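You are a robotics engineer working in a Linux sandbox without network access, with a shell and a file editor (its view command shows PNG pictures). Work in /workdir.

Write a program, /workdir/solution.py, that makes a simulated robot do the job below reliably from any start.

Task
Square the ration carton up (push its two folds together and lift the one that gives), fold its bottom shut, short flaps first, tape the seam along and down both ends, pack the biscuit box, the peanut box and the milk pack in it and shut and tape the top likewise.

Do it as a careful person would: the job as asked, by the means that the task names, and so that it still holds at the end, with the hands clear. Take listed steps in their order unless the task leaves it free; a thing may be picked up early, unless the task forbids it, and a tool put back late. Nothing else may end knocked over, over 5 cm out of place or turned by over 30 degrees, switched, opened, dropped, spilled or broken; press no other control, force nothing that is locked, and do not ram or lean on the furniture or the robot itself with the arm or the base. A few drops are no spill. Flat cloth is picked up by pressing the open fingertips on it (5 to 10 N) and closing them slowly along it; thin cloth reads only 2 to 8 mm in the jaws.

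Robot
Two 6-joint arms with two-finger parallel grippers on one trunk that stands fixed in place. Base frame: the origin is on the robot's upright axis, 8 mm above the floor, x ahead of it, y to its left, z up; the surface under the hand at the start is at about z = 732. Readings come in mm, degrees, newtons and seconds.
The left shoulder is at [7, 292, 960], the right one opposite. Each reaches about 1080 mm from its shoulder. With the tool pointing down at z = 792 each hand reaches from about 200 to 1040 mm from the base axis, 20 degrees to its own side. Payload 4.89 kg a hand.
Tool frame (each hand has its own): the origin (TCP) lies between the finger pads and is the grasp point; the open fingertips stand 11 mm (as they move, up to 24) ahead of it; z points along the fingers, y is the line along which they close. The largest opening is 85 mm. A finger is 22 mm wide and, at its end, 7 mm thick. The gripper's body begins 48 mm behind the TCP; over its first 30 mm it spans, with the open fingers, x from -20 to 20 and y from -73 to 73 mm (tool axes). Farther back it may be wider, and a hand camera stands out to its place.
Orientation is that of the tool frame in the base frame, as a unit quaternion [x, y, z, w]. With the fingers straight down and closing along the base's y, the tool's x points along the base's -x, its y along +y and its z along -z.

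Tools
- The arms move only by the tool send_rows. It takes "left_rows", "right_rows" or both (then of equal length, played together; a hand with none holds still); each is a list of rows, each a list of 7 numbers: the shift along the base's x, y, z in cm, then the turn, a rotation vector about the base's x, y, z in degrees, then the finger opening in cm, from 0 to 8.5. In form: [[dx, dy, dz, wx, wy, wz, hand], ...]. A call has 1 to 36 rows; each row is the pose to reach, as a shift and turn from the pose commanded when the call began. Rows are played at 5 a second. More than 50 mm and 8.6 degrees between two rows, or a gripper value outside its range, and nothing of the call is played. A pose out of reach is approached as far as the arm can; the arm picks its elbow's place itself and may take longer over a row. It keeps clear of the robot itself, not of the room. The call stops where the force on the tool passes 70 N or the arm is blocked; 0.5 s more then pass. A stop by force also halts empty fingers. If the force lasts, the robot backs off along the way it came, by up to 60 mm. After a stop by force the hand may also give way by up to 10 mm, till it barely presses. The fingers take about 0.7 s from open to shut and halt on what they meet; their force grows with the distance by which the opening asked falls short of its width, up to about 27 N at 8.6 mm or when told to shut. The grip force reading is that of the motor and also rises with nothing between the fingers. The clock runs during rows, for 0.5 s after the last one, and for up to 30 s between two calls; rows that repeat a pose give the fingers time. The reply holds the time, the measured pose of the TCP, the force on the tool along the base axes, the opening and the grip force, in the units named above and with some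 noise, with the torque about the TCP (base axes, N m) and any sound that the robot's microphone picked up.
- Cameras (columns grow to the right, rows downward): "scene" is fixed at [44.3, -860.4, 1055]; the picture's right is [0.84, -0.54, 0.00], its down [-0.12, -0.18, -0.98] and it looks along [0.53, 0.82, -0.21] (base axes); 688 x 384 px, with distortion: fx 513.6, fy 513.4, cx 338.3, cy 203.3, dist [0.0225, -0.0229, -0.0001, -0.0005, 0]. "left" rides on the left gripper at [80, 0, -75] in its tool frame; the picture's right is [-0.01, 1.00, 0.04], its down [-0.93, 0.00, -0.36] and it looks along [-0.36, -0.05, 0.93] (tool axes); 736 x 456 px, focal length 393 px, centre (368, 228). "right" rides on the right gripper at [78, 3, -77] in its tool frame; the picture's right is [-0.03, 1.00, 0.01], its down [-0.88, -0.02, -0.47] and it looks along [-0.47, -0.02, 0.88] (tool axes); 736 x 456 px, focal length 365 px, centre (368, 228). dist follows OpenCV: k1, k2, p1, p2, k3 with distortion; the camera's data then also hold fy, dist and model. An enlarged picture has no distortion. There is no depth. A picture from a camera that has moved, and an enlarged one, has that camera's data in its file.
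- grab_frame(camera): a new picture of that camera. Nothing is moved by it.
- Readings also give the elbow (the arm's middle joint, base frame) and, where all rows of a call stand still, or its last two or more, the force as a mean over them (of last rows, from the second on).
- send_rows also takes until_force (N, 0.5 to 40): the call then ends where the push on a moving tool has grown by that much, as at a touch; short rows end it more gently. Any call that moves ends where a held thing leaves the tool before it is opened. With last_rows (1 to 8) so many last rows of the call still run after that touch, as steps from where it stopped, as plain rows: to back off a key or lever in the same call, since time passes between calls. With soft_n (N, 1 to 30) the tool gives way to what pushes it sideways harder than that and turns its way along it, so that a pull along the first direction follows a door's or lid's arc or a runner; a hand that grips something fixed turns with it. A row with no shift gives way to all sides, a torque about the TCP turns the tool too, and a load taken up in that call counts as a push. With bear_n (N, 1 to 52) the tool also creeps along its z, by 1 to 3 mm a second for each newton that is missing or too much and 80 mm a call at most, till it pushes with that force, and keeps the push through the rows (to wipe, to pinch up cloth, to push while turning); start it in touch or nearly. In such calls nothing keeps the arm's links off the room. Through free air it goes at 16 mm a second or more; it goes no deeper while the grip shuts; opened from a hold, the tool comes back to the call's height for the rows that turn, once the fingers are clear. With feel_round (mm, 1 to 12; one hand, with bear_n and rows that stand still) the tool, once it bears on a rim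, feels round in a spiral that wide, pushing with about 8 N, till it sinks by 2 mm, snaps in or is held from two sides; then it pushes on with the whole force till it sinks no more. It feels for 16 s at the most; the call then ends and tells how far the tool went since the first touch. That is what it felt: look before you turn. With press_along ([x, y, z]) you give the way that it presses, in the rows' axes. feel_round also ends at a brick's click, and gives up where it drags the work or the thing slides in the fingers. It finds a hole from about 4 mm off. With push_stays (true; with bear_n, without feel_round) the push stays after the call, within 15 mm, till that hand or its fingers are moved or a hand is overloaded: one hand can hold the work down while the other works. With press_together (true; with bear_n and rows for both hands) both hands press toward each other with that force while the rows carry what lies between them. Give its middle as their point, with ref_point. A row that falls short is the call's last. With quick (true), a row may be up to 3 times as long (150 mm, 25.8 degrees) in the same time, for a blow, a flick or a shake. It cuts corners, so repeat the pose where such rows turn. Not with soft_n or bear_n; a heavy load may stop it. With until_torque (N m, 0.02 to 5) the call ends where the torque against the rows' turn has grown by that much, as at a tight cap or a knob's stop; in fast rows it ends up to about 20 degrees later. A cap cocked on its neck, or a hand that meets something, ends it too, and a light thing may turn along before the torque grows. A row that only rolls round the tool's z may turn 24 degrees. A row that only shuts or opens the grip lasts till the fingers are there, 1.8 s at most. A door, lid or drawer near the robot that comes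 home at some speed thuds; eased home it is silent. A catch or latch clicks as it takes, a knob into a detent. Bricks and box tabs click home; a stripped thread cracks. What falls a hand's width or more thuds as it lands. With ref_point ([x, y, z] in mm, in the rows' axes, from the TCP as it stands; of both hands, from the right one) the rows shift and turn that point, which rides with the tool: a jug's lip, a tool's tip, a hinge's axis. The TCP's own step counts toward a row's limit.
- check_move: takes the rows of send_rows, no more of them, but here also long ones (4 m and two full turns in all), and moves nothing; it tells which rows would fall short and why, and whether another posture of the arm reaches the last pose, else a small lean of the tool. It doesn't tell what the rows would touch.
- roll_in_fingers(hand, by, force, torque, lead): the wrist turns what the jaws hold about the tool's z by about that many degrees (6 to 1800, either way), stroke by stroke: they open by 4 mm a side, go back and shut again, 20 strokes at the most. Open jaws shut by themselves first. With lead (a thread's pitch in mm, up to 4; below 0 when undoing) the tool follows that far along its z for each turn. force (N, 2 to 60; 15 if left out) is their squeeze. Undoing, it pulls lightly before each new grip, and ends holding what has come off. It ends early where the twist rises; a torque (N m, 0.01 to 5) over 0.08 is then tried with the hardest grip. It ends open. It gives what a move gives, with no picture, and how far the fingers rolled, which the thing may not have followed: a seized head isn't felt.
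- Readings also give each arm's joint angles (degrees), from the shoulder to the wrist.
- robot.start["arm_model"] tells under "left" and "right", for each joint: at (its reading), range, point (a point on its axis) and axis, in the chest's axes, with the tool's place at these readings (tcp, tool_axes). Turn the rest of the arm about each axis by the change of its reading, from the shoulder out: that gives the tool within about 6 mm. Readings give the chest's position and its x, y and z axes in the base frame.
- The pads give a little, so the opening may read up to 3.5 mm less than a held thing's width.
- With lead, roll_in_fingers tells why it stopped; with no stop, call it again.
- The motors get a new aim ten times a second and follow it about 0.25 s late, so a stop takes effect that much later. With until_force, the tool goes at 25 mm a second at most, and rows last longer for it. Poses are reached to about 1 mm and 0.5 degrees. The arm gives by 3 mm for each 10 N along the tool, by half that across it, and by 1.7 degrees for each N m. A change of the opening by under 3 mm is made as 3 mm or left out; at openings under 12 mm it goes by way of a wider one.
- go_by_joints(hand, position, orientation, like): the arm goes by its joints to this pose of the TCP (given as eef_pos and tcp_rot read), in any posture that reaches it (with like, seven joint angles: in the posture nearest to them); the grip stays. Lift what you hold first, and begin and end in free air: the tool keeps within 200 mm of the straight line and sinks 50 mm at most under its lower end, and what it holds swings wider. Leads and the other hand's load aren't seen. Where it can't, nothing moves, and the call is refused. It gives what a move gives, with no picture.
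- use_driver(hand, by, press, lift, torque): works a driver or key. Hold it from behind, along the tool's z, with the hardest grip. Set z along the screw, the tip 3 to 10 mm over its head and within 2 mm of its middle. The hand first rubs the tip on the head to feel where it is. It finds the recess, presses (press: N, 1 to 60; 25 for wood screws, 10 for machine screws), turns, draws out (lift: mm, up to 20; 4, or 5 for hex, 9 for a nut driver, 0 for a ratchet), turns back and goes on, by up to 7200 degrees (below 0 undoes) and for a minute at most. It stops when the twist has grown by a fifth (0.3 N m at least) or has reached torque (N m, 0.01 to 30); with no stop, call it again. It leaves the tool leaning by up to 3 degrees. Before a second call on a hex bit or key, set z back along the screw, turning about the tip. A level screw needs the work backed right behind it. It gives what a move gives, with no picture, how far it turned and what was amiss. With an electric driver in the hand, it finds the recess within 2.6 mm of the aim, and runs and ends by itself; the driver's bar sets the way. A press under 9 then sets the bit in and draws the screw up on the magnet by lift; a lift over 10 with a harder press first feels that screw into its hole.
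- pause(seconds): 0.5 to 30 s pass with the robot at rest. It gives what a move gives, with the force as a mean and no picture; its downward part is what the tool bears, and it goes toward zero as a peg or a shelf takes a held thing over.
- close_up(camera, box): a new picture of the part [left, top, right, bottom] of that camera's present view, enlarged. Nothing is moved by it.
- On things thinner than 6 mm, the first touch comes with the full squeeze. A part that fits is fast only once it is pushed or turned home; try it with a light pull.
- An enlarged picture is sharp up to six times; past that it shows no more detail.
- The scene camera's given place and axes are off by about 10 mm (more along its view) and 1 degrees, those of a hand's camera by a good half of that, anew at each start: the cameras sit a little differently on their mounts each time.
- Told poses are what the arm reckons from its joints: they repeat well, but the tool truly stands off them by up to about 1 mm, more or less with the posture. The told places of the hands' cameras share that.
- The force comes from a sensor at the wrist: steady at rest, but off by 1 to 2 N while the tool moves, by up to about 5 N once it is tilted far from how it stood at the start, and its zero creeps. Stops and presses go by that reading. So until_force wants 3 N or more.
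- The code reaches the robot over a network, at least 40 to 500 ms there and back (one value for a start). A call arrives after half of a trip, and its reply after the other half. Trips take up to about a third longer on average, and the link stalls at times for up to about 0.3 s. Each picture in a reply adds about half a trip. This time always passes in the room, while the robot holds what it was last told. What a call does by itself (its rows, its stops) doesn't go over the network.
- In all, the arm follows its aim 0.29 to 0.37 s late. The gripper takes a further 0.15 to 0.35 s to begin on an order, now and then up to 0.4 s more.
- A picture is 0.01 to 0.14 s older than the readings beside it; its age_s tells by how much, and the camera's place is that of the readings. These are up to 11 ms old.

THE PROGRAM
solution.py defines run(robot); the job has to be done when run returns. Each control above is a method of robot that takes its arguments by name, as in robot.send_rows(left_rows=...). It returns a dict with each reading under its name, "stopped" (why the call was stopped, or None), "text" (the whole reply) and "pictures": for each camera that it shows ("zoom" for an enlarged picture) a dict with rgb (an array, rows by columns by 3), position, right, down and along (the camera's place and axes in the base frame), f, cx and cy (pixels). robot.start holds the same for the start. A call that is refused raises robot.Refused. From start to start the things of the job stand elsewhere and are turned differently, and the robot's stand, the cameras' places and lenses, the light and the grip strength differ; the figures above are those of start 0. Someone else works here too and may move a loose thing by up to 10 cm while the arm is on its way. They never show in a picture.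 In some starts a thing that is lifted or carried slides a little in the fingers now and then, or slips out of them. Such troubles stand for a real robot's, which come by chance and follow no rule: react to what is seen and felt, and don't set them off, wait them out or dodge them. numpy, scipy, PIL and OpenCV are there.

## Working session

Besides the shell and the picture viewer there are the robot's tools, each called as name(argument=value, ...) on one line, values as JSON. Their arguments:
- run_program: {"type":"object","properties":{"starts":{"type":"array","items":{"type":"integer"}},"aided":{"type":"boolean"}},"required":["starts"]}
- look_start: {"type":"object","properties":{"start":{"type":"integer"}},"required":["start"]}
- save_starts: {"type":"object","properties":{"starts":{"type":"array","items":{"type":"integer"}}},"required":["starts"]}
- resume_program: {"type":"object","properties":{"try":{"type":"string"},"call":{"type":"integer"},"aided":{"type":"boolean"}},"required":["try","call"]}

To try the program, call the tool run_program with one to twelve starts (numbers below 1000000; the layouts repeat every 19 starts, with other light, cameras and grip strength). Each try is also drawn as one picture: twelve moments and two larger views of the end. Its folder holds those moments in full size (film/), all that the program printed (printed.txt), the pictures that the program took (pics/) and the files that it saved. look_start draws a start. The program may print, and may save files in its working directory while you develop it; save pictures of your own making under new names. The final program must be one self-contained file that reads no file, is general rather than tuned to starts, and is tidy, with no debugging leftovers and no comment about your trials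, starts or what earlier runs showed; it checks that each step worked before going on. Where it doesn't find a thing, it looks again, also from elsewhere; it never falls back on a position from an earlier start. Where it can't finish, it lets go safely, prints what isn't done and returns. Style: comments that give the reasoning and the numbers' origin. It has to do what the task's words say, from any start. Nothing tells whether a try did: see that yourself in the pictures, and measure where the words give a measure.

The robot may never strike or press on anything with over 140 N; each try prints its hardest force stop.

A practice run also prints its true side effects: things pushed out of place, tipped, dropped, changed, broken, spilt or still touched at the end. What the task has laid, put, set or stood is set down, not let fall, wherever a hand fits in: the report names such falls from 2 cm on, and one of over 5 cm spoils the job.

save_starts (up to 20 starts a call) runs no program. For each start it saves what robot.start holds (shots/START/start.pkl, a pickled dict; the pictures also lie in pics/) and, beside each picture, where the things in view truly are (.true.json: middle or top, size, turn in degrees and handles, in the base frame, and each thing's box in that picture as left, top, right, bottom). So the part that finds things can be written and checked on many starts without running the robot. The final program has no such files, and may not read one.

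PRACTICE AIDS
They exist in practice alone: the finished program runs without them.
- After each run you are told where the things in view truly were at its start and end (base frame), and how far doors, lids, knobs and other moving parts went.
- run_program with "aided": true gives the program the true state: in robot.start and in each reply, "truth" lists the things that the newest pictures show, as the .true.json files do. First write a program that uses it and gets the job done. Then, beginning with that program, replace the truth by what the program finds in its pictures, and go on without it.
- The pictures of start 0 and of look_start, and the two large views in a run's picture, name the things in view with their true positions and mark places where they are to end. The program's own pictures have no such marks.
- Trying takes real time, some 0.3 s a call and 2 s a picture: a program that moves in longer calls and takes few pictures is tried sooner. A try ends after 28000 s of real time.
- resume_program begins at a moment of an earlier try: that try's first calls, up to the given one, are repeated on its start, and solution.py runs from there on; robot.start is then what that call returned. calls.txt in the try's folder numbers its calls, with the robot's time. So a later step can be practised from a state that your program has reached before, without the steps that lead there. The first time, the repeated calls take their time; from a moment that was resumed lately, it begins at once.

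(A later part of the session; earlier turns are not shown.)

```bash
cd /workdir && cat src/a_geo.py; sed -n 145,230p src/b_paths.py; sed -n 115,135p src/c_plan.py; sed -n 165,255p src/c_plan.py
```

```text
"""Erect, tape, pack and close the ration carton.

Lengths are in mm, angles in degrees, forces in N. A pose is a 4 x 4 matrix in the base frame
unless said otherwise. The file has five parts: geometry and a model of the arms, the hands'
paths for each step, the planner that picks places where those paths fit, vision, and the job.
"""
import contextlib
import itertools
import types

import cv2
import numpy as np
from scipy import ndimage
from scipy.optimize import least_squares
from scipy.spatial import ConvexHull
from scipy.spatial.transform import Rotation

# ------------------------------------------------------------------------------------- geometry

X, Y, Z = np.eye(3)
HANDS = ("left", "right")
inv = np.linalg.inv
norm = np.linalg.norm


class Trouble(Exception):
    """A step did not come out as it should."""


class OutOfReach(Trouble):
    """An arm cannot get to where it is wanted."""


def sind(angle):
    return np.sin(np.radians(angle))


def cosd(angle):
    return np.cos(np.radians(angle))


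def wrap(angle, period=360):
    return (angle + period / 2) % period - period / 2


def shift(x=0.0, y=0.0, z=0.0):
    pose = np.eye(4)
    pose[:3, 3] = x, y, z
    return pose


def turn(axis, angle=1.0):
    pose = np.eye(4)
    pose[:3, :3] = cv2.Rodrigues(np.radians(np.asarray(axis, float) * angle))[0]
    return pose


def place(x, y, z, yaw):
    return shift(x, y, z) @ turn(Z, yaw)


def yaw_of(pose):
    return np.degrees(np.arctan2(pose[1, 0], pose[0, 0]))


def apply(pose, points):
    """Points carried by one pose or by each of many."""
    return np.asarray(points, float) @ np.swapaxes(pose[..., :3, :3], -1, -2) + pose[..., None, :3, 3]


def difference(a, b):
    """Shift and rotation vector, in base axes, that lead from pose a to pose b."""
    return b[:3, 3] - a[:3, 3], Rotation.from_matrix(b[:3, :3] @ a[:3, :3].T).as_rotvec(degrees=True)


def apart(a, b, mm, degrees):
    step, spin = difference(a, b)
    return norm(step) > mm or norm(spin) > degrees


def blend(a, b, part):
    step, spin = difference(a, b)
    pose = turn(spin, part) @ a
    pose[:3, 3] = a[:3, 3] + part * step
    return pose


def refine(path, mm, degrees):
    """Fill in a path of pose tuples so that no step is longer than given; the first is left out."""
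    fine = []
    for here, there in zip(path, path[1:]):
        sizes = [max(norm(s) / mm, norm(r) / degrees) for s, r in map(difference, here, there)]
        count = max(1, int(np.ceil(max(sizes) - 1e-6)))
        fine += [[blend(a, b, (k + 1) / count) for a, b in zip(here, there)] for k in range(count)]
    return fine


def past_corner(a, b):
    return np.hypot(np.maximum(a, 0), np.maximum(b, 0)) + np.minimum(np.maximum(a, b), 0)


class Block:
    """A cuboid of that size standing on the origin of its pose; its upright edges may be rounded."""

    def __init__(self, pose, size, rounding=0.0):
        self.pose, self.size, self.rounding = pose, np.asarray(size, float), rounding

    def distance(self, points):
        x, y, z = np.moveaxis(abs((points - self.pose[:3, 3]) @ self.pose[:3, :3] - self.size * Z / 2) - self.size / 2, -1, 0)
        return past_corner(past_corner(x + self.rounding, y + self.rounding) - self.rounding, z)

    def corners(self):
        return apply(self.pose, self.size * list(itertools.product((-.5, .5), (-.5, .5), (0, 1))))


# ----------------------------------------------------------------------------------- the things

# The carton is a standard slotted case; the creases hinge at the board's inner face.
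LENGTH, WIDTH, HEIGHT, BOARD, FLAP = 210.0, 140.0, 114.5, 3.5, 71.0
END, SIDE = LENGTH / 2 + BOARD, WIDTH / 2 + BOARD       # from its middle to the walls' outer faces
CREASE = 55.5                                           # from its middle to a long flap's crease
SHORT_DROP = 4.0                                        # the short flaps hinge that much lower
SPAN = CREASE + FLAP                                    # from its middle to the open flaps' edges
RIM_INVERTED, RIM_UPRIGHT = SPAN + CREASE, HEIGHT / 2 + CREASE      # upper creases over the table
# The flat's frame lies under the middle of its lower long wall, x toward the fold that gives,
# y toward the top flaps. A standing carton's frame lies under its middle, x along the seam.
FLAT_MIDDLE = shift(WIDTH / 2)
FLAT_SIZE = (LENGTH + WIDTH, 2 * SPAN, 11.0)

# The tape gun's frame: on the side plate that it lies on, x toward the nose.
ROLL, ROLL_RADIUS, HUB_RADIUS, ROLL_TOP = (36.0, 9.5), 54.5, 38.0, 54.0
ROLLER, ROLLER_RADIUS, TAPE_WIDTH = (141.0, -50.0, 28.0), 12.5, 48.0
HANDLE, HANDLE_SIZE = shift(-87, -18, 13), (127.0, 21.0, 30.0)
GUN_BALLS = np.array([[36, 9, 28, 58], [95, -22, 28, 34], [135, -44, 28, 29], [-132, -18, 28, 22]], float)
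NOSE = shift(ROLLER[0] + ROLLER_RADIUS, ROLLER[1])
ON_ROLL = shift(z=2 * ROLLER[2]) @ turn(X, 180)          # as it may lie after a fall

# The leaflet is an A3 sheet on a stand; its frame lies under the middle of its lower edge, x to its back.
LEAFLET_WIDTH, LEAFLET_HEIGHT, LEAFLET_LEAN = 420.0, 297.0, 27.0


def gun_blocks(pose):
    return [Block(pose @ shift(*ROLL), (110, 110, 58), 55), Block(pose @ place(108, -26, 0, -35), (104, 56, 54), 20),
            Block(pose @ HANDLE, HANDLE_SIZE)]


def leaflet_blocks(pose):
    return [Block(pose @ turn(Y, LEAFLET_LEAN) @ shift(60), (120, LEAFLET_WIDTH, LEAFLET_HEIGHT))]


def outline(length, width, z=0.0, count=6):
    """Points round a level rectangle."""
    ring = np.array([[1, 1], [-1, 1], [-1, -1], [1, -1], [1, 1]]) * [length / 2, width / 2]
    points = np.concatenate([np.linspace(a, b, count, endpoint=False) for a, b in zip(ring, ring[1:])])
    return np.c_[points, np.full(len(points), z)]


# ------------------------------------------------------------------------------------- the arms

# Link lengths and places are those of robot.start["arm_model"]; the radii wrap the visible shells.
UPPER_ARM, FOREARM, WRIST_SIDE, WRIST_LINK, WRIST_TO_TCP = 425.0, 392.0, 134.0, 100.0, 242.0
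ARM_BASE = {"left": np.array([60.0, 420.0, 960.0]), "right": np.array([60.0, -420.0, 960.0])}
UPPER_BALLS, FORE_BALLS, ARM_BALLS = 8, 19, 28          # where each part ends in an arm's list of balls
LINK_MARGIN = 30.0                                      # what the controller keeps round a link; grippers may come closer
OPEN, SHUT = 85.0, 0.0
PAD = 11.0                                              # half a finger's width


def tip_ahead(opening):
    """How far the fingertips stand ahead of the TCP; the linkage draws them back as it opens."""
    return np.interp(opening, (0, 22, 45, 65, 85), (24.2, 24, 22, 18, 11))


def hand_balls(opening):
    """Gripper, camera and plug block as balls (x, y, z, radius) in the tool's frame."""
    wide = opening / OPEN
    jaw = [(opening / 2 + 2, tip_ahead(opening) - 8, 9), (opening / 2 + 6, -6, 12),
           (20 + 37 * wide, -32, 18), (30 * wide, -42, 18), (42 + 13 * wide, -62, 20)]
    body = [(0, 0, -75, 30), (0, 0, -120, 40), (0, 0, -165, 40), (79, 0, -92, 20), (-38, 0, -97, 24)]
    return np.array([(0, s * y, z, r) for y, z, r in jaw for s in (1, -1)] + body, float)


def ball_gap(a, a_radii, b, b_radii, margin):
    square = (a * a).sum(2)[:, :, None] + (b * b).sum(2)[:, None] - 2 * a @ b.transpose(0, 2, 1)
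    return (np.sqrt(np.maximum(square, 0)) - (a_radii[:, None] + b_radii + margin)).min((1, 2))


def arm_balls(hand, poses, tool):
    """Solve the elbow-up posture along one path or several. Returns, for one pose after the other, the balls of
    arm and tool and what is left to the joints' ends and to the robot's own body, a degree counting as 3 mm."""
    def dot(a, b):
        return (a * b).sum(1)

    side, base = (1 if hand == "left" else -1), ARM_BASE[hand]
    length, poses = poses.shape[-3], poses.reshape(-1, 4, 4)
    x, z = poses[:, :3, 0], poses[:, :3, 2]
    wrist = poses[:, :3, 3] - WRIST_TO_TCP * z
    out = wrist - base
    pan = np.arctan2(out[:, 1], out[:, 0]) + side * np.arcsin(np.minimum(1, WRIST_SIDE / norm(out[:, :2], axis=1)))
    ahead = np.stack([np.cos(pan), np.sin(pan), 0 * pan], 1)
    across = np.cross(Z, ahead)
    link = np.cross(z, across)
    link /= norm(link, axis=1, keepdims=True) + 1e-9
    knuckle = wrist - WRIST_LINK * link
    far, high = dot(knuckle - base, ahead), knuckle[:, 2] - base[2]
    stretch = np.hypot(far, high)
    bend = np.arccos(np.clip((stretch ** 2 - UPPER_ARM ** 2 - FOREARM ** 2) / (2 * UPPER_ARM * FOREARM), -1, 1))
    lift = np.arctan2(far, high) - np.arctan2(FOREARM * np.sin(bend), UPPER_ARM + FOREARM * np.cos(bend))
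    elbow = base + UPPER_ARM * (ahead * np.sin(lift)[:, None] + Z * np.cos(lift)[:, None])
    pitch = np.degrees(lift + bend + np.arctan2(link[:, 2], dot(link, ahead)))
    swing = np.degrees(np.arccos(abs(dot(z, across)).clip(0, 1)))
    roll = np.degrees(np.unwrap(np.arctan2(dot(x, np.cross(link, z)), -dot(x, link)).reshape(-1, length))).ravel()

    inner, cuff = -side * 138 * across, knuckle + side * 127 * across
    links = [(base + inner, elbow + inner, 55, 8), (elbow + inner / 2, elbow, 55, 2), (elbow, cuff, 42, 9),
             (cuff, knuckle, 44, 4), (knuckle - 25 * link, wrist, 44, 4), (wrist - 45 * z, wrist, 42, 1)]
    balls = np.concatenate([np.linspace(a, b, n, axis=1) for a, b, _, n in links] + [apply(poses, tool[:, :3])], 1)
    radii = np.concatenate([[r] * n for _, _, r, n in links] + [tool[:, 3]])

    # The body: a mast behind the middle, the bench under both arms, and the arm's own foot.
    mast = norm(balls[..., :2] - (-35, 0), axis=2) - 50
    bench = np.maximum(balls[..., 0] - 175, balls[..., 2] - 800)
    foot = np.maximum(norm(balls[..., :2] - base[:2], axis=2) - 65, balls[..., 2] - 1030)
    foot[:, :FORE_BALLS] = np.inf
    spare = [1.5 * (810 - stretch), stretch - 152, 3 * (swing - 18), 3 * (170 - abs(roll)), 3 * (165 - abs(pitch - 103)),
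             (np.minimum.reduce([mast, bench, foot]) - radii).min(1),
             ball_gap(balls[:, :UPPER_BALLS], radii[:UPPER_BALLS], balls[:, ARM_BALLS:], radii[ARM_BALLS:], LINK_MARGIN)]
    return balls, radii, spare


def gaps(poses, tools, blocks, table, moving=HANDS):
    """Every gap that matters, in mm, at each posture of one path or several: to the joints' ends, the robot itself
    and the things. poses and tools are dicts by hand; a hand that is not moving only counts as being in the other's way."""
    spare, arms = [], []
    for hand in poses:
        balls, radii, own = arm_balls(hand, np.asarray(poses[hand]), tools[hand])
        arms.append((balls, radii))
        if hand in moving:
            low, low_radii = balls[:, FORE_BALLS - 3:], radii[FORE_BALLS - 3:]
            over_table = (balls[:, :ARM_BALLS, 2] - radii[:ARM_BALLS]).min(1) - table
            spare += own + [2 * over_table - 10]        # unlike the loose things, it does not give way
            spare += [(block.distance(low) - low_radii).min(1) for block in blocks]
    if len(arms) == 2:
        (a, ra), (b, rb) = arms
        spare.append(ball_gap(a, ra, b, rb, LINK_MARGIN * (np.minimum.outer(range(len(ra)), range(len(rb))) < ARM_BALLS)))
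    return np.array(spare)


def clearance(poses, *others):
    """The least of the gaps at each posture."""
    return gaps(poses, *others).min(0).reshape(np.shape(next(iter(poses.values())))[:-2])

def steady(rim, along, tilt, depth=0.0):
    """The open left hand on its own flap, beside the tape, to hold the carton against the roller."""
    return finger(along, -50, top_of(rim) - depth, -90, tilt, OPEN, PAD)


def gun_grip(slant):
    """The tool's pose in the gun's frame: across the handle, the wrist slanted toward the butt. The grip
    is as near to the heavy roll as the fingers, and the camera behind the butt, allow."""
    return shift(np.interp(slant, (30, 45), (-48, -61)), HANDLE[1, 3], ROLLER[2]) @ turn(Y, 180 - slant) @ shift(z=-12)


GUN_GRIP = gun_grip(45)      # for taping: a steep slant gives the pads the longest hold on the handle


def butt_grip(slant, roll):
    """Likewise, but so near to the butt that the gun can swing through between the fingers. A slant
    of over 90 degrees comes from the plate's side."""
    return shift(-116, HANDLE[1, 3], ROLLER[2]) @ turn(Y, 180 - slant) @ shift(z=-5) @ turn(Z, roll)


def gun_hoisting(lie, roll, slant, ahead):
    """From over the butt of a gun that lies in that way, down to it and up until the gun hangs from the upright hand."""
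    return [shift(part * ahead, 0, height) @ lie @ butt_grip(90 + lie[2, 2] * ((1 - part) * slant - 90), roll)
            for part, height in ((0, OVER[1]), (0, 0), (0.15, 120), (0.5, 240), (1, 310))]


def gun_laying(roll, slant):
    """Stand the hanging gun on its nose and lower the butt to just over the table, which pivots the gun
    between the pads. Any steeper at the outset, the nose would jam."""
    path = [NOSE @ turn(Y, elevation) @ inv(NOSE) @ butt_grip(angle, roll) for elevation, angle in np.linspace((62, 90), (4, slant), 9)]
    return [shift(z=50) @ path[0], *path]


def swung(gun, angle):
    """The lying gun turned about its roll, where most of its weight rests."""
    return gun @ shift(*ROLL) @ turn(Z, angle) @ inv(shift(*ROLL))


def rake_grip(size, azimuth, pitch):
    """The tool on the very top of a standing pack, which then lengthens the fingers."""
    return shift(z=size[2]) @ turn(Z, azimuth) @ turn(X, 180) @ turn(Y, pitch)


def raking(gun, angle, size, azimuth, tilt, roll):
    """Hook the foot of that pack over the gun's butt, 24 mm past the handle and 10 under its top, and swing the gun."""
    hook = HANDLE @ shift(-45, np.sign(angle) * (HANDLE_SIZE[1] / 2 + 24), HANDLE_SIZE[2] - 10)
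    path = [finger(*(swung(gun, part) @ hook)[:3, 3], azimuth, tilt, edge=size[1] / 2)
            @ shift(z=tip_ahead(SHUT) - size[2]) @ turn(Z, roll) for part in np.linspace(0, angle, 5)]
    return np.array([shift(z=60) @ path[0], *path])


def gun_at(along, height, elevation):
    """The upright gun with its roller's axis over the seam. It runs toward +x and its handle rises
    from there by the elevation."""
    return shift(along, 0, height) @ turn(Y, 180 - elevation) @ turn(X, -90) @ shift(*np.negative(ROLLER))


TAB = 56.0                  # how far down each end wall the roller goes; the leaflet shows about half way
AT_WALL = END + ROLLER_RADIUS
BLADE_CLEAR, CUT = 44.0, 53.0   # elevations: the blade just clears the last wall, and it bites
HANDOVER = -20.0            # where the roller waits, with enough tape down to hold both flaps
ON_SEAM, ON_END = 8.0, 7.0  # the tape sticks from about 4 N on, and a moving sensor is off by up to 2 N


def gun_on(end, height, elevation, force):
    """Where to send the gun for its roller to bear on the far (-1) or the near (1) end wall. The roller is on
    a long lever: it gives by 2 mm a newton across the gun and by 0.25 along it. From about 6 N on the
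    fingers yield too, which takes up any error in the wall's place."""
    normal, axis = np.array([end, 0]), np.array([cosd(elevation), sind(elevation)])
    give = force * (2 * normal - 1.75 * (normal @ axis) * axis)
    return gun_at(*((end * AT_WALL, height) - give), elevation)


def tape_start(rim, elevation):
    """The gun's way from over the seam to the foot of the strip."""
    top = top_of(rim)
    return [gun_at(HANDOVER - 10, top + 70, elevation), gun_at(HANDOVER - 10, top + 24, elevation),
            gun_at(-AT_WALL - 14, top + 28, elevation), gun_at(-AT_WALL - 14, top - TAB, elevation)]


def tape_end(rim):
    """The gun's way off the carton after the cut."""
    top = top_of(rim)
    return [gun_at(AT_WALL + 16, top - TAB + 4, CUT), gun_at(AT_WALL + 16, top + 20, 62), gun_at(AT_WALL, top + 70, 75)]


        pick = np.argmax(room - norm(self.DETOURS[:, :2], axis=1) / 15)
        return room[pick], [place(x, y, frame[2, 3], yaw) for x, y, yaw in (first, vias[pick], first + change)]


class Bench:
    """What is known of the table: its height, and that it reaches under all that was found on it."""

    def __init__(self, height, points):
        self.height = height
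        self.sides = ConvexHull(np.asarray(points)[:, :2]).equations

    def room(self, points):
        """Enough where all the points are on the table, and fast less where they may hang over."""
        return ENOUGH - 3 * max(0, (points[:, :2] @ self.sides[:, :2].T + self.sides[:, 2]).max())


def room_among(blocks, points):
    return min(block.distance(points).min() for block in blocks)


def choose(candidates, steps, blocks):


def by_right_hand(path, choices, frame, blocks):
    """The room and the way for a step that the right hand does alone."""
    return Step(lambda *option: np.array(path(*option))[:, None], choices, {"right": hand_balls(50)}).best(frame, blocks)


def gun_reach(gun):
    """The arm's room for picking the gun up from there."""
    return by_right_hand(lambda: [shift(z=OVER[1]) @ GUN_GRIP, GUN_GRIP], [], gun, [])[0]


class Towing(Slide):
    """Sliding the lying gun by its handle; the way is the route and the grip."""
    GRIPS = [gun_grip(0), gun_grip(30), shift(-15) @ butt_grip(50, 0)]

    def __init__(self, gun):
        super().__init__(gun, np.vstack([block.corners() for block in gun_blocks(shift())]), 360)

    def best(self, frame, blocks):
        room, route = super().best(frame, blocks)
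        moves = inv(frame) @ np.array([shift(z=OVER[1]) @ self.start, *route, frame, shift(z=OVER[1]) @ frame])
        spare, (grip,) = by_right_hand(lambda grip: moves @ grip, [self.GRIPS], frame, blocks)
        return min(room, spare), (route, grip)


def toward_arm(pose):
    line = (ARM_BASE["right"] - pose[:3, 3]) * (1, 1, 0)
    return line / norm(line)


def plan_readying(gun, blocks):
    """The room and the way for towing the gun to the nearest place that it can well be picked up from."""
    candidates = []
    for far, angle in itertools.product(range(0, 281, 40), range(-90, 91, 15)):
        there = shift(*far * toward_arm(gun)) @ swung(gun, angle)
        if gun_reach(there) > 25 and len(gun_raising(there, GUN_GRIP, [])) > 6:
            candidates.append((there, far / 20 + abs(angle) / 10, ENOUGH))
    room, _, ways = choose(candidates, {"slide": Towing(gun)}, blocks)
    return room, ways and ways["slide"]


def plan_returning(gun, home, blocks):
    """The way for towing it home, or as near to there as the arm reaches."""
    candidates = [(shift(*far * toward_arm(home)) @ home @ turn(Z, angle), np.hypot(far / 10, angle / 6), 8)
                  for far, angle in itertools.product(range(0, 41, 10), range(-24, 25, 6))]
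    return choose(candidates, {"slide": Towing(gun)}, blocks)[2]["slide"]


def plan_raking(gun, pack, blocks):
    """The grip on the pack, and the path that swings the gun till its butt points within 15 degrees of the arm."""
    azimuth = np.degrees(np.arctan2(*toward_arm(gun)[1::-1]))
    askew = wrap(azimuth + 180 - yaw_of(gun))
    angle = askew - 15 * np.sign(askew)
    _, (side, pitch) = by_right_hand(lambda *option: [shift(z=height) @ rake_grip(pack.size, *option) for height in (0, LIFT)],
                                     [(0, 180), (0, 15, -15, 28, -28)], pack.pose, blocks)

    def path(aside, *option):
        return raking(gun, angle, pack.size, azimuth + aside, *option) @ turn(Y, pitch)

    _, way = by_right_hand(lambda *option: inv(gun) @ path(*option), [(0, 10, -10, 20, -20), (60, 68), (90, -90)], gun, blocks)
    return rake_grip(pack.size, side, pitch), path(*way), swung(gun, angle)


def gun_raising(gun, grip, blocks):
    """The right hand's path that stands the gun on its nose, as steeply as there is room for. Held level
    in the air, the heavy roll would twist the handle between the pads."""
    path = np.array([gun @ NOSE @ shift(z=angle / 8) @ turn(Y, angle) @ inv(NOSE) @ grip for angle in range(0, 81, 8)])
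    room = np.minimum(*clearance({"right": [path, shift(z=40) @ path]}, {"right": hand_balls(HANDLE_SIZE[1])}, blocks, gun[2, 3]))
    count = max(1, np.argmin(np.append(room >= min(room[0], 12), False)))
    return [*path[:count], shift(z=40) @ path[count - 1]]


def plan_fetching(gun, lie, home, blocks):
    """For a gun that has fallen: the right hand's grip on it once it hangs, and the paths that hoist it and lay it at home."""
    def best(path, frame, *choices):
        room, way = by_right_hand(path, choices, frame, blocks)
        return room, frame @ np.array(path(*way))

    plans = []
    for roll in (0, 180):
        rooms, paths = zip(best(lambda *way: gun_hoisting(lie, roll, *way), gun, (0, 15, -15, 30, -30, 45, -45), (150, 75, 0, -60)),
                           best(lambda slant: gun_laying(roll, slant), home, (30, 15, 45, 0)))
        plans.append((min(rooms) + sum(rooms) / 10, butt_grip(90, roll), *paths))
    return max(plans, key=lambda plan: plan[0])[1:]


def facing(carton):
    """The standing carton's two ends are alike; let x be the one that points toward the robot."""
    return carton @ turn(Z, 180 * (abs(wrap(yaw_of(carton) - 210)) > 90))
```

```bash
cd /workdir && sed -n 76,208p src/d_vision.py; sed -n 290,336p src/d_vision.py; cat dev/tail.py; cat dev/mk.sh; cat dev/x_fell.py
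```

```text
def looks_like(views, colour, points, taken=()):
    """From 0 to 1 for each of a grid of points, and the less the fewer views show it. Pixels of the
    taken blocks belong to something else."""
    total = weight = 0
    for view in views:
        pixels, free = view.project(points), view.free.copy()
        for block in taken:
            view.blank(free, block.corners())
        free = sample(free, pixels)
        total, weight = total + free * sample(view.colour[colour], pixels), weight + free
    return total / (0.8 * weight + 0.2 * len(views))


FAINT = 0.08                # a template scores up to this much on the bare table


def spot(views, patches, table, near, reach, yaws, taken=()):
    """The best place for a template within reach of a point, and its score up to 1. A patch is
    (colour, x, y, z, length, width, weight), with a negative weight where the colour must not be."""
    cell = 6.0
    half = int(max(np.hypot(abs(x) + a / 2, abs(y) + b / 2) for _, x, y, _, a, b, _ in patches) / cell) + 1
    ticks = cell * np.arange(-int(reach / cell) - half, int(reach / cell) + half + 1)
    xs, ys = np.meshgrid(near[0] + ticks, near[1] + ticks)
    maps = {(colour, z): looks_like(views, colour, np.dstack([xs, ys, np.full_like(xs, table + z)]), taken)
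            for colour, z in {(patch[0], patch[3]) for patch in patches}}
    dx, dy = np.meshgrid(*2 * [cell * np.arange(-half, half + 1)])
    off_table = (xs < 210) | (np.hypot(xs, ys) > 1350)      # on the robot's own bench, or far out of reach
    best = (-np.inf, None)
    for yaw in yaws:
        u, v = dx * cosd(yaw) + dy * sind(yaw), dy * cosd(yaw) - dx * sind(yaw)
        kernels = dict.fromkeys(maps, 0)
        for colour, x, y, z, length, width, weight in patches:
            inside = (abs(u - x) <= length / 2) & (abs(v - y) <= width / 2)
            kernels[colour, z] = kernels[colour, z] + weight * inside / inside.sum()
        score = sum(cv2.filter2D(maps[key], -1, kernels[key]) for key in maps)[half:-half, half:-half]
        score[off_table[half:-half, half:-half]] = -1
        row, column = np.add(np.unravel_index(score.argmax(), score.shape), half)
        if score.max() > best[0]:
            best = (score.max(), place(xs[row, column], ys[row, column], table, yaw))
    return best[1], best[0] / sum(max(patch[6], 0) for patch in patches)


def slab(colour, length, width, z, x=0.0, gap=14):
    """Patches for a level rectangle of one colour with none of it around."""
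    around = [(colour, x + s * (length / 2 + gap), 0, z, 14, width, -0.2) for s in (1, -1)]
    around += [(colour, x, s * (width / 2 + gap), z, length, 14, -0.2) for s in (1, -1)]
    return [(colour, x, 0, z, length, width, 1)] + around


def cuboid(size, pose=np.eye(4)):
    return Block(pose, size).corners()


def drum(radius, bottom, top, centre=ROLL):
    return np.array([(centre[0] + radius * cosd(a), centre[1] + radius * sind(a), z)
                     for a in range(0, 360, 15) for z in (bottom, top)])


class Shape:
    """How a thing looks: patches to spot it by, and convex solids, each (colour, corners), to fit.
    The solids may depend on sizes, which the fit may change by about their spread."""

    def __init__(self, patches, solids, period, sizes=(), spread=()):
        self.patches, self.solids, self.period, self.sizes, self.spread = patches, solids, period, sizes, spread


def carton_shape(rim, short, long):
    """The standing carton, about square, its upper flaps at about those angles inward from upright."""
    def solids(corner, *angles):
        parts = [np.vstack([cuboid((LENGTH, 2 * SIDE, rim)), cuboid((2 * END, WIDTH, rim - SHORT_DROP))])]
        for azimuth, angle in zip((0, 180, 90, 270), angles):
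            out, half, crease = (SIDE, LENGTH / 2, rim) if azimuth % 180 else (END, WIDTH / 2 - 3, rim - SHORT_DROP)
            parts.append(cuboid((BOARD, 2 * half, FLAP), turn(Z, azimuth) @ shift(out - BOARD / 2, 0, crease) @ turn(Y, -angle)))
        return [("card", corners + corners[:, 1:2] * cosd(corner) * X) for corners in parts]

    return Shape(slab("card", 2 * END, 2 * SIDE, 15) + slab("card", 2 * END, 2 * SIDE, rim), solids, 180,
                 (90, short, short, long, long), (2, 3, 3, 8, 8))


def on_end_shape(way):
    """The taped carton after the first of the two quarter turns in that way."""
    pose = shift(z=END) @ turn(Y, -90 * way) @ shift(z=-HEIGHT / 2)
    solids = [(colour, apply(pose, corners)) for colour, corners in carton_shape(RIM_UPRIGHT, 0, 0).solids(90, 0, 0, 0, 0)]
    length, middle = HEIGHT / 2 + SPAN, -way * FLAP / 2
    return Shape(slab("card", length, 2 * SIDE, 15, middle) + slab("card", length, 2 * SIDE, 2 * END, middle),
                 lambda corner: [(colour, corners + (corners[:, 2:] - END) * cosd(corner) * Y) for colour, corners in solids],
                 360, (90,), (2,))


def tube_solids(angle):
    """The two long boards, and what lies between the short ones."""
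    top = shift(WIDTH * cosd(angle), 0, WIDTH * sind(angle))
    low = cuboid((2 * END, 2 * (SPAN - SHORT_DROP), 0), shift(z=BOARD))[::2]
    return [("card", np.vstack([low, apply(top, low)]))] + [
        ("card", cuboid((LENGTH, 2 * SPAN, BOARD), pose)) for pose in (shift(), top @ shift(z=BOARD))]


class Box(Shape):
    """Glare can bleach a box, but the rim of its top always shows. Sizes vary by some percent."""

    def __init__(self, patches, colour, *size):
        super().__init__(patches, lambda *size: [(colour, cuboid(size)), (None, cuboid(size)[1::2])], 180, size, 0.06 * np.array(size))


# The print lies on the long wall next to the fold that gives, which tells the flat's ends apart. The flat
# gapes by 2 degrees, and the boards stop just short of the creases.
FLAT_SECTION = ((-103, 2.5), (-103, 7.5), (244, 6.5), (244, 11.5))
FLAT = Shape(slab("card", *FLAT_SIZE[:2], 8, WIDTH / 2) + [("green", WIDTH, 5, 8, 160, 40, 0.3), ("green", -30, 5, 8, 110, 40, -0.2)],
             lambda: [("card", np.array([(x, y, z) for x, z in FLAT_SECTION for y in (-SPAN, SPAN)]))], 360)
TUBE = Shape(slab("card", 2 * END, 2 * SPAN, 10) + slab("card", 2 * END, 2 * SPAN, 2 * SIDE - 5), tube_solids, 360, (89,), (10,))
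GUN = Shape([("red", *ROLL, 53, 50, 50, 1), ("warm", *ROLL, 53, 84, 84, 0.5), ("red", *HANDLE[:2, 3], 34, 110, 18, 1)]
            + [("red", ROLL[0] + 48 * cosd(a), ROLL[1] + 48 * sind(a), 53, 12, 12, -0.1) for a in range(-120, 121, 60)]
            + [("red", -95, HANDLE[1, 3] + side, 34, 90, 10, -0.3) for side in (-28, 28)],
            lambda: [("warm", drum(ROLL_RADIUS, 4, ROLL_TOP)), ("red", drum(HUB_RADIUS, ROLL_TOP, ROLL_TOP)),
                     ("red", cuboid(HANDLE_SIZE, HANDLE))], 360)
# On its roll the gun is tipped a little by the hub's knob, and the steel plate hides half the roll and the handle's root.
PLATE = np.array([(-40, -33, 0), (-40, 22, 0), (61, 24, 0), (147, -44, 0), (142, -54, 0), (41, -48, 0)])
GUN_ON_ROLL = Shape([("red", -98, 18, 34, 100, 18, 1), ("warm", 44, -46, 48, 60, 24, 1), ("warm", 10, 8, 56, 80, 36, -0.5)]
                    + [("red", -98, 18 + side, 34, 90, 10, -0.3) for side in (-28, 28)],
                    lambda: [(colour, apply(ON_ROLL @ shift(-1.5, 0, 2) @ turn(Y, 3), corners)) for colour, corners in (
                        GUN.solids()[0], ("red", cuboid((105, *HANDLE_SIZE[1:]), HANDLE @ shift(-11))), (None, PLATE))], 360)
# The leaflet bears two rows of four brown drawings on white.
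LEAFLET = Shape([("warm", up * sind(LEAFLET_LEAN), y, up * cosd(LEAFLET_LEAN), 24, 60, weight)
                 for y in (-158, -55, 48, 151) for up, weight in ((14, -0.6), (68, 1), (138, -1), (210, 1), (280, -0.4))], None, 360)
# The ways in which each small thing can lie: as it is put out, then as it may come to rest after a fall.
# The milk pack is as pale as the table but for its blue band, so it is fitted to edges of any colour.
BLUE_BAND = [("blue", 0, 0, z, 34, 34, 1) for z in (8, 26)] + [("blue", 0, 0, 26, 130, 130, -2)]
FACES = {"gun": [GUN, GUN_ON_ROLL],
         "biscuit box": [Box(slab("yellow", 115, y, z - 6), "warm", 115, y, z) for y, z in ((46, 40), (40, 46))],
         "peanut box": [Box(slab("red", 85, y, z - 6), "warm", 85, y, z) for y, z in ((50, 34), (34, 50))],
         "milk pack": [Box(BLUE_BAND, None, *size) for size in ((40, 33, 95), (95, 40, 33), (95, 33, 40))]}
GOODS = list(FACES)[1:]



def settle(views, shape, pose, sizes=None, rise=0.01, **options):
    """Fit a thing that stands on the table, whose height is known to rise. Returns pose, sizes and support."""
    def model(values):
        return [(colour, apply(pose @ place(*values[:4]), corners)) for colour, corners in shape.solids(*values[4:])]

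    guess = (0, 0, 0, 0, *(shape.sizes if sizes is None else sizes))
    values, support = fit(views, model, guess, (20, 20, rise, 10, *shape.spread), **options)
    return pose @ place(*values[:4]), values[4:], support


def rim_guesses(views, pose, size):
    """A few poses and sizes near a first guess at which the picture changes most across a box's upper rim."""
    grid = np.array(list(itertools.product(range(-30, 31, 4), range(-30, 31, 4), (0.95, 1.05), range(0, 180, 10), (0.95, 1.05))))
    inner, outer = (outline(size[0] + gap, size[1] + gap, count=5).reshape(4, 5, 3)[:, 1:].reshape(-1, 3) for gap in (-7, 7))
    x, y = np.vstack([inner, outer]).T[:2]
    x, cos, sin = x * grid[:, 4:], cosd(grid[:, 3:4]), sind(grid[:, 3:4])
    points = apply(pose, np.dstack([grid[:, :1] + x * cos - y * sin, grid[:, 1:2] + x * sin + y * cos, grid[:, 2:3] * size[2] + 0 * x]))
    score = 0
    for view in views:
        pixels = view.project(points)
        shade = np.sqrt(sample(view.rgb, pixels)).reshape(-1, 2, 4, 4, 3)
        free = sample(view.free, pixels).reshape(-1, 2, 4, 4).min((1, 3))
        step = norm(shade[:, 0].mean(2) - shade[:, 1].mean(2), axis=2)
        # The top's border is of one plain colour all round.
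        uneven = norm(shade[:, 0] - shade[:, 0].mean((1, 2), keepdims=True), axis=3).mean(2)
        score = score + (free * np.log((step + 1) / (uneven + 1))).sum(1)
    guesses = []
    for _ in range(5):
        best = grid[score.argmax()]
        guesses.append((pose @ place(best[0], best[1], 0, best[3]), np.multiply(size, (best[4], 1, best[2]))))
        score[(abs(grid[:, :2] - best[:2]).max(1) < 7) & (abs(wrap(grid[:, 3] - best[3], 180)) < 25)] = -np.inf
    return guesses


def find(views, shape, table, near, reach, taken=(), yaws=None):
    """Spot a thing and fit it. Returns pose, sizes and support, which is 0 where its colour is missing."""
    pose, score = spot(views, shape.patches, table, near, reach, range(0, shape.period, 6) if yaws is None else yaws, taken)
    if score < FAINT:
        return pose, shape.sizes, 0.0
    if not isinstance(shape, Box):
        return settle(views, shape, pose)
    return max((settle(views, shape, *guess, reaches=(7, 4)) for guess in rim_guesses(views, pose, shape.sizes)),
               key=lambda result: result[2] - abs(result[1] / shape.sizes - 1).max())




# ---- dev only: record views, trace calls, save the state at each stage
import pickle as _pk, time as _time, traceback as _tb, inspect as _ins, io as _io, base64 as _b64
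_D={'views':[],'n':0,'truth':[],'T':{},'fits':[]}; _STATE=_NONE=None; _STOP=999
def _P(p): return '(%.1f %.1f %.1f %.1f)'%(*p[:3,3],yaw_of(p))
def _wrap(owner,name,after):
    old=owner[name] if isinstance(owner,dict) else getattr(owner,name)
    def new(*a,**k):
        r=old(*a,**k); after(r,*a,**k); return r
    if isinstance(owner,dict): owner[name]=new
    else: setattr(owner,name,new)
def _tag():
    return '/'.join([f.function for f in _ins.stack(0) if f.function not in('new','_tag','_view','_note','look','look_round','look_with_both','view','run','_run','<module>','note','move','<lambda>','<listcomp>','go','hover_both','_fit','_run_code','_run_module_as_main')][:3]).replace('travel/travel','T')
def _angles(T):
    T={t['name'].replace('ration carton ',''):t for t in T}; g=lambda n:'%d'%T[n]['now'] if n in T and 'now' in T[n] else '-'; c=T.get('ration carton')
    return 'W'+g('right wall')+' B '+' '.join(g(x+' bottom flap') for x in('left','right','front','back'))+' T '+' '.join(g(x+' top flap') for x in('left','right','front','back'))+(' C%s y%s t%s'%([int(x) for x in c['centre']],c['yaw'],c['tilt']) if c else '')+(' M%s'%((np.array(T['left wall']['centre'])+T['right wall']['centre'])/2) if 'left wall' in T and 'right wall' in T else '')
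def _note(r,s,reply):
    _D['n']+=1
    if reply.get('truth') and reply.get('pictures'):
        _D['truth'].append((_D['n'],reply['truth'])); a=_angles(reply['truth'])
        for t in reply['truth']:
            if 'carton' not in t['name'] and t['centre'][2]<900:
                c=(np.array(t['centre']),t.get('yaw'),t.get('tilt')); o=_D['T'].get(t['name'],c); _D['T'][t['name']]=c
                if norm(o[0]-c[0])>12: _LOG.write('%d = MOVED %s %s -> %s\n'%(_D['n'],t['name'],o,c))
        if a!=_D.get('a') and a.count('-')<14: _LOG.write('%d = %s\n'%(_D['n'],a)); _D['a']=a
    x=[l for l in reply['text'].split('\n') if l.startswith('stopped') or 'out of reach' in l or 'would meet' in l]
    if 'left_eef_pos' not in reply and not reply.get('pictures') and ('hand would' in reply['text'] or _D['n']<8): _say('CHECK',_tag(),reply['text'][:150].replace('\n',' | '))
    if 'left_eef_pos' in reply:
        F=lambda h:'(%.1f %.1f %.1f)'%tuple(s.force(h))
        _LOG.write('%d t%.0f %s L%s R%s g%.0f,%.0f w %.1f %.1f %s %s\n'%(_D['n'],reply['clock'],_tag(),F('left'),F('right'),reply['left_gripper_force'],reply['right_gripper_force'],s.width('left'),s.width('right'),reply.get('heard',''),[l.replace('the force on the tool changed by as much as was asked','touch').split('; the commanded')[0][:200] for l in x] or ''))
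def _view(v,s,hand): v.n=_D['n']; _D['views'].append(dict(n=_D['n'],hand=hand,tag=_tag(),balls=np.vstack([s.balls(h) for h in HANDS]),poses={h:s.pose(h) for h in HANDS},known=dict(_D['job'].scene.pose)))
def _say(*a): _LOG.write('%d # %s\n'%(_D['n'],' '.join(map(str,a))))
def _fit(r,views,shape,pose,*a,**k):
    if 'find' in _tag().split('/') or 'genexpr' in _tag(): return
    _say('fit',_tag(),_P(r[0]),np.round(r[1],1),'%.2f'%r[2],'from',_P(pose) if np.ndim(pose) else '')
    _D['fits'].append(dict(n=_D['n'],tag=_tag(),views=[v.n for v in views],solids=[(c,apply(r[0],q)) for c,q in shape.solids(*r[1])],pose=r[0],sizes=r[1],support=r[2],start=pose))
_wrap(Hands,'note',_note); _wrap(Hands,'view',_view); _wrap(globals(),'settle',_fit); _wrap(globals(),'find',_fit)
_wrap(globals(),'spot',lambda r,*a,**k:_say('spot',_tag(),_P(r[0]),'%.2f'%r[1]))
_wrap(Job,'way',lambda r,s,n:_say('way',n,r,'%.0f'%s.steps[n].best(s.carton,s.scene.obstacles('carton'))[0]))
_wrap(globals(),'plan_erecting',lambda r,*a:_say('plan A %.0f'%r[0],_P(r[1])))
_wrap(globals(),'plan_work',lambda r,*a:_say('plan B %.0f'%r[0],_P(r[1])))
_wrap(globals(),'plan_packing',lambda r,*a:'best' in _tag() or 'choose' in _tag() or _say('plan pick %.0f'%r[0],r[1]))
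_wrap(globals(),'plan_filling',lambda r,*a:_say('plan C %.0f'%r[0],_P(r[1][-1]) if r[1] else 'stay'))
_wrap(Scene,'looks_bare',lambda r,*a:_say('tape bare',r))
_wrap(Job,'run_tape',lambda r,*a:_say('tape heard',r))
_wrap(Scene,'still_there',lambda r,s,n,h:_say('still',n,_tag(),'%.2f'%r))
_print=print
def print(*a,**k):
    _print(*a,**k)
    if '_LOG' in globals(): _say('PRINT',*a)
_wrap(Scene,'set_table',lambda r,s,h:_say('table %.1f'%h))
_wrap(globals(),'fit_held_gun',lambda r,v,t,g:_say('held gun',np.round(apply(g@inv(r[0]),[ROLLER])-ROLLER,1),'%.2f'%r[1]))

_cs=carton_shape
def carton_shape(*a):
    s=_cs(*a); s.args=a; return s
_oe=on_end_shape
def on_end_shape(*a):
    s=_oe(*a); s.args=a; return s
def _named(): return {**globals(),**{n+'+'*k:f for n in GOODS for k,f in enumerate(FACES[n])}}
class _Save(_pk.Pickler):
    def persistent_id(s,o):
        if o is _D['job'].hands.robot: return ('robot',)
        if o is not None and o is _D['job'].scene.calibration: return ('name','_NONE')
        if isinstance(o,Shape) and hasattr(o,'args'): return ('shape',tuple(map(float,o.args)))
        if isinstance(o,(type,Shape)):
            for k,v in _named().items():
                if v is o and k!='Rotation': return ('name',k)
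class _Load(_pk.Unpickler):
    def persistent_load(s,p): return s.robot if p[0]=='robot' else (carton_shape if len(p[1])>1 else on_end_shape)(*p[1]) if p[0]=='shape' else _named()[p[1]]
def _steps(job):
    job.steps={'spread':SPREADING,**closing_steps(RIM_INVERTED if _D['first']<9 else RIM_UPRIGHT),**(erecting_steps(job.order) if job.order else {})}
_stages=Job.stages; _init=Job.__init__
def _new_init(job,robot):
    _init(job,robot); _D['job']=job; _D['first']=0
    if _STATE:
        u=_Load(_io.BytesIO(_b64.b64decode(_STATE))); u.robot=robot; _D['first'],_D['n'],d=u.load()
        for k in('hands','scene'): d[k].__dict__={**getattr(job,k).__dict__,**d[k].__dict__}
        job.__dict__.update(d); _steps(job); job.hands.reading={**job.hands.reading,**robot.start}
def _new_stages(job):
    def wrapped(k,name,f):
        def new():
            if _D['n']>950: raise KeyboardInterrupt
            if _D.get('k')==k: return f()
            _D['k']=k
            job.hands.reading={a:b for a,b in job.hands.reading.items() if a not in('pictures','truth','arm_model','text')}
            _Save(open('state%02d.pkl'%k,'wb')).dump((k,_D['n'],{a:b for a,b in job.__dict__.items() if a!='steps'}))
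            _say('STAGE',k,name)
            if k>=_STOP: raise KeyboardInterrupt
            f()
        return name,new
    return [wrapped(k,*s) for k,s in enumerate(_stages(job))][_D['first']:]
Job.__init__=_new_init; Job.stages=_new_stages
_run=run
def run(robot):
    global _LOG
    _LOG=open('log.txt','w',buffering=1); t=_time.time()
    try: _run(robot)
    except KeyboardInterrupt: pass
    except Exception: _tb.print_exc()
    job=_D.pop('job'); h,s=job.hands,job.scene
    _D.update(casts={k:c.casts for k,c in h.cameras.items()},error={k:c.error for k,c in h.cameras.items()},pose=s.pose,sizes=s.sizes)
    _pk.dump(_D,open('views.pkl','wb')); print('real',round(_time.time()-t))
#!/bin/bash
# mk.sh [stop]              -> solution.py with the dev tail (stops before that stage)
# mk.sh resume RUN STAGE [stop] -> the same, beginning from a saved state; prints the call number
# mk.sh final               -> the plain program
cd /workdir; cat src/*.py > solution.py
if [ "$1" != final ]; then
  cat dev/tail.py >> solution.py
  if [ "$1" = resume ]; then
    echo "_STATE='$(base64 -w0 runs/$2/state$(printf %02d $3).pkl)'" >> solution.py; grep "STAGE $3 " runs/$2/log.txt; shift 3
  fi
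  [ -n "$1" ] && echo "_STOP=$1" >> solution.py
  [ -n "$2" ] && cat "$2" >> solution.py
fi
python3 -c "exec(open('solution.py').read())"

# dev: resumed right after a slip of the gun and the parking
_init2=Job.__init__
def _init3(job,robot):
    _init2(job,robot); h=job.hands
    h.aim={k:h.pose(k) for k in HANDS}; h.opening={k:min(OPEN,h.width(k)) for k in HANDS}
    job.gun_place=place(*_HOME[:2],job.scene.table,_HOME[2]); job.strips[RIM_INVERTED]=_STRIPS; _D['n']=_N
    if _STRIPS: job.scene.keep_carton(carton_shape(RIM_INVERTED,90,90),job.carton)
    job.held=('gun','right',gun_grip(job.slant))
    t=job.tape
    def once(rim):
        job.tape=t; raise Trouble('dev: slipped')
    job.tape=once
Job.__init__=_init3
def _ns(job):
    S=_new_stages(job); _D['k']=6; return S
Job.stages=_ns
```

```bash
cd /workdir && grep -l "load slipped\|left the tool" runs/0[3-6]*/printed.txt | tr '\n' ' '; echo; for r in $(grep -l "load slipped" runs/0[4-6]*/printed.txt | xargs -n1 dirname); do echo "== $r"; grep -B2 "PRINT.*load slipped" $r/log.txt | cut -c1-170; done; ls runs/061_start83 runs/061_start80
```

```text
runs/036_start9/printed.txt runs/038_start14/printed.txt runs/038_start16/printed.txt runs/038_start2/printed.txt runs/038_start7/printed.txt runs/042_start16/printed.txt runs/045_start32/printed.txt runs/048_start41/printed.txt runs/051_start61/printed.txt runs/057_start62/printed.txt runs/057_start74/printed.txt runs/060_start29/printed.txt runs/061_start80/printed.txt runs/061_start82/printed.txt runs/061_start83/printed.txt runs/061_start89/printed.txt 
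== runs/042_start16
266 t428 T/put_back L(-0.4 0.1 -0.1) R(0.3 0.3 -4.2) w 50.5 22.0  
267 t430 put_back/fetch_gun/put_in_order L(-0.4 -0.4 0.3) R(0.4 0.3 0.4) w 50.5 5.5  ['stopped in row 12 (right hand): the held thing left the tool']
267 # PRINT Letting go, because the load slipped from the fingers.
== runs/045_start32
176 # raising 80
177 t341 lay_strip/tape/persist L(-0.2 0.5 0.1) R(-0.3 0.0 -0.5) w 50.4 0.0  ['stopped in row 8 (right hand): the held thing left the tool']
177 # PRINT Letting go, because the load slipped from the fingers.
== runs/048_start41
391 t692 grip/take/pack L(1.5 -1.1 0.9) R(0.1 0.2 -0.8) g8,0 w 47.7 63.6  
392 t694 pack/persist L(1.0 -0.9 -0.3) R(-0.1 0.1 -0.8) g0,0 w 44.4 63.6  ['stopped in row 6 (left hand): the held thing left the tool']
392 # PRINT Letting go, because the load slipped from the fingers.
== runs/057_start62
447 t761 T/put_back L(0.2 0.2 -0.1) R(-2.9 -0.7 -3.2) g0,31 w 84.7 22.0  
448 t763 put_back/lay_strip/tape L(0.2 -0.1 0.1) R(-4.1 0.2 1.7) g0,24 w 84.7 0.0  ['stopped in row 5 (right hand): the held thing left the tool']
448 # PRINT Letting go, because the load slipped from the fingers.
== runs/057_start74
280 # tape heard [True, True, True]
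282 t544 T/put_back L(0.0 0.5 -1.6) R(-2.7 0.7 1.3) g0,12 w 85.2 0.0 thud, thud ['stopped in row 8 (right hand): the held thing left the tool']
282 # PRINT Letting go, because the load slipped from the fingers.
== runs/060_start29
416 t849 grip/take/pick_up L(-0.5 0.4 0.4) R(-0.5 0.9 1.4) g0,9 w 58.8 40.0  
417 t851 pick_up/pack/persist L(-0.2 0.0 0.2) R(-1.0 0.5 0.5) g0,0 w 58.8 37.2  ['stopped in row 6 (right hand): the held thing left the tool']
417 # PRINT Letting go, because the load slipped from the fingers.
--
452 t925 pick_up/pack/persist L(-0.4 0.3 0.2) R(-0.2 0.1 -1.0) g0,10 w 58.4 40.0  
454 t927 T/pack L(-0.4 0.0 0.3) R(-0.1 0.3 0.2) g0,0 w 58.4 36.4 thud ['stopped in row 6 (right hand): the held thing left the tool']
454 # PRINT Letting go, because the load slipped from the fingers.
== runs/061_start80
408 t762 grip/take/lay_strip L(-0.1 -0.4 -0.7) R(1.5 0.8 1.8) g0,44 w 50.0 21.9  
409 t766 lay_strip/tape/persist L(0.0 0.0 -0.8) R(-0.3 -0.7 -0.3) g0,35 w 50.0 0.0  ['stopped in row 12 (right hand): the held thing left the tool']
409 # PRINT Letting go, because the load slipped from the fingers.
== runs/061_start82
344 t582 pick_up/pack/persist L(-0.7 0.3 -1.4) R(-0.4 0.0 0.7) g7,0 w 29.5 47.2  
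346 t585 T/pack L(-0.4 1.5 -0.4) R(-0.2 1.0 0.7) g0,0 w 26.0 47.2 thud ['stopped in row 11 (left hand): the held thing left the tool']
346 # PRINT Letting go, because the load slipped from the fingers.
== runs/061_start83
420 # way tape start (80, 0, 28, 81) 35
422 t706 T/lay_strip L(0.8 1.5 0.7) R(-0.1 -0.3 -0.3) g0,28 w 50.4 0.0 thud ['stopped in row 7 (right hand): the held thing left the tool']
422 # PRINT Letting go, because the load slipped from the fingers.
== runs/061_start89
333 t618 pick_up/pack/persist L(-0.2 0.3 -0.9) R(-0.5 0.5 -1.0) g8,0 w 46.4 62.3  
335 t620 T/pack L(0.3 -0.5 0.9) R(-0.3 0.6 -0.4) g0,0 w 43.2 62.3 thud ['stopped in row 9 (left hand): the held thing left the tool']
335 # PRINT Letting go, because the load slipped from the fingers.
runs/061_start80:
calls.txt
film
film.png
log.txt
pics
printed.txt
solution.py
state00.pkl
state01.pkl
state02.pkl
state03.pkl
state04.pkl
state05.pkl
state06.pkl
state07.pkl
state08.pkl
state09.pkl
state10.pkl
state11.pkl
state12.pkl
state13.pkl
state14.pkl
state15.pkl
state16.pkl
state17.pkl
views.pkl

runs/061_start83:
calls.txt
film
film.png
log.txt
pics
printed.txt
solution.py
state00.pkl
state01.pkl
state02.pkl
state03.pkl
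state04.pkl
state05.pkl
state06.pkl
state07.pkl
state08.pkl
state09.pkl
state10.pkl
state11.pkl
state12.pkl
state13.pkl
state14.pkl
state15.pkl
state16.pkl
state17.pkl
views.pkl
```

```bash
cd /workdir && sed -n '/^415 /,/^430 /p' runs/061_start83/log.txt | cut -c1-190; grep -n "^ *42[0-3]" runs/061_start83/calls.txt | cut -c1-400; head -c 1200 runs/061_start83/calls.txt
```

```text
420:420 704.2 s send_rows
421:421 704.4 s check_move
422:422 706.4 s send_rows
423:423 706.4 s check_move
1 2.3 s send_rows
2 2.5 s check_move
3 4.4 s send_rows
4 4.4 s grab_frame
5 4.6 s grab_frame
6 5.2 s check_move
7 7.7 s send_rows
8 7.8 s grab_frame
9 7.9 s grab_frame
10 8.6 s check_move
11 10.9 s send_rows
12 10.9 s grab_frame
13 11.1 s grab_frame
14 11.3 s check_move
15 14.8 s send_rows
16 14.9 s grab_frame
17 15.0 s grab_frame
18 15.3 s check_move
19 18.6 s send_rows
20 18.6 s grab_frame
21 18.7 s grab_frame
22 19.0 s check_move
23 23.6 s send_rows
24 23.7 s grab_frame
25 23.8 s grab_frame
26 24.4 s check_move
27 26.5 s send_rows
28 26.6 s grab_frame
29 26.7 s grab_frame
30 28.1 s check_move
31 31.6 s send_rows
32 31.7 s grab_frame
33 31.9 s check_move
34 35.2 s send_rows
35 35.2 s grab_frame
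36 35.4 s check_move
37 37.7 s send_rows
38 37.8 s grab_frame
39 38.3 s check_move
40 41.2 s send_rows
41 41.2 s grab_frame
42 41.4 s check_move
43 44.7 s send_rows
44 44.8 s grab_frame
45 45.0 s check_move
46 47.3 s send_rows
47 47.3 s grab_frame
48 48.0 s check_move
49 50.3 s send_rows
50 50.3 s grab_frame
51 50.5 s check_move
52 53.8 s send_rows
53 53.8 s grab_frame
54 54.1 s check_move
55 56.3 s send_rows
56 56.4 s grab_frame
57 57.2 s check_move
58 59.3 s send_rows
59 59.4 s grab_fram
```

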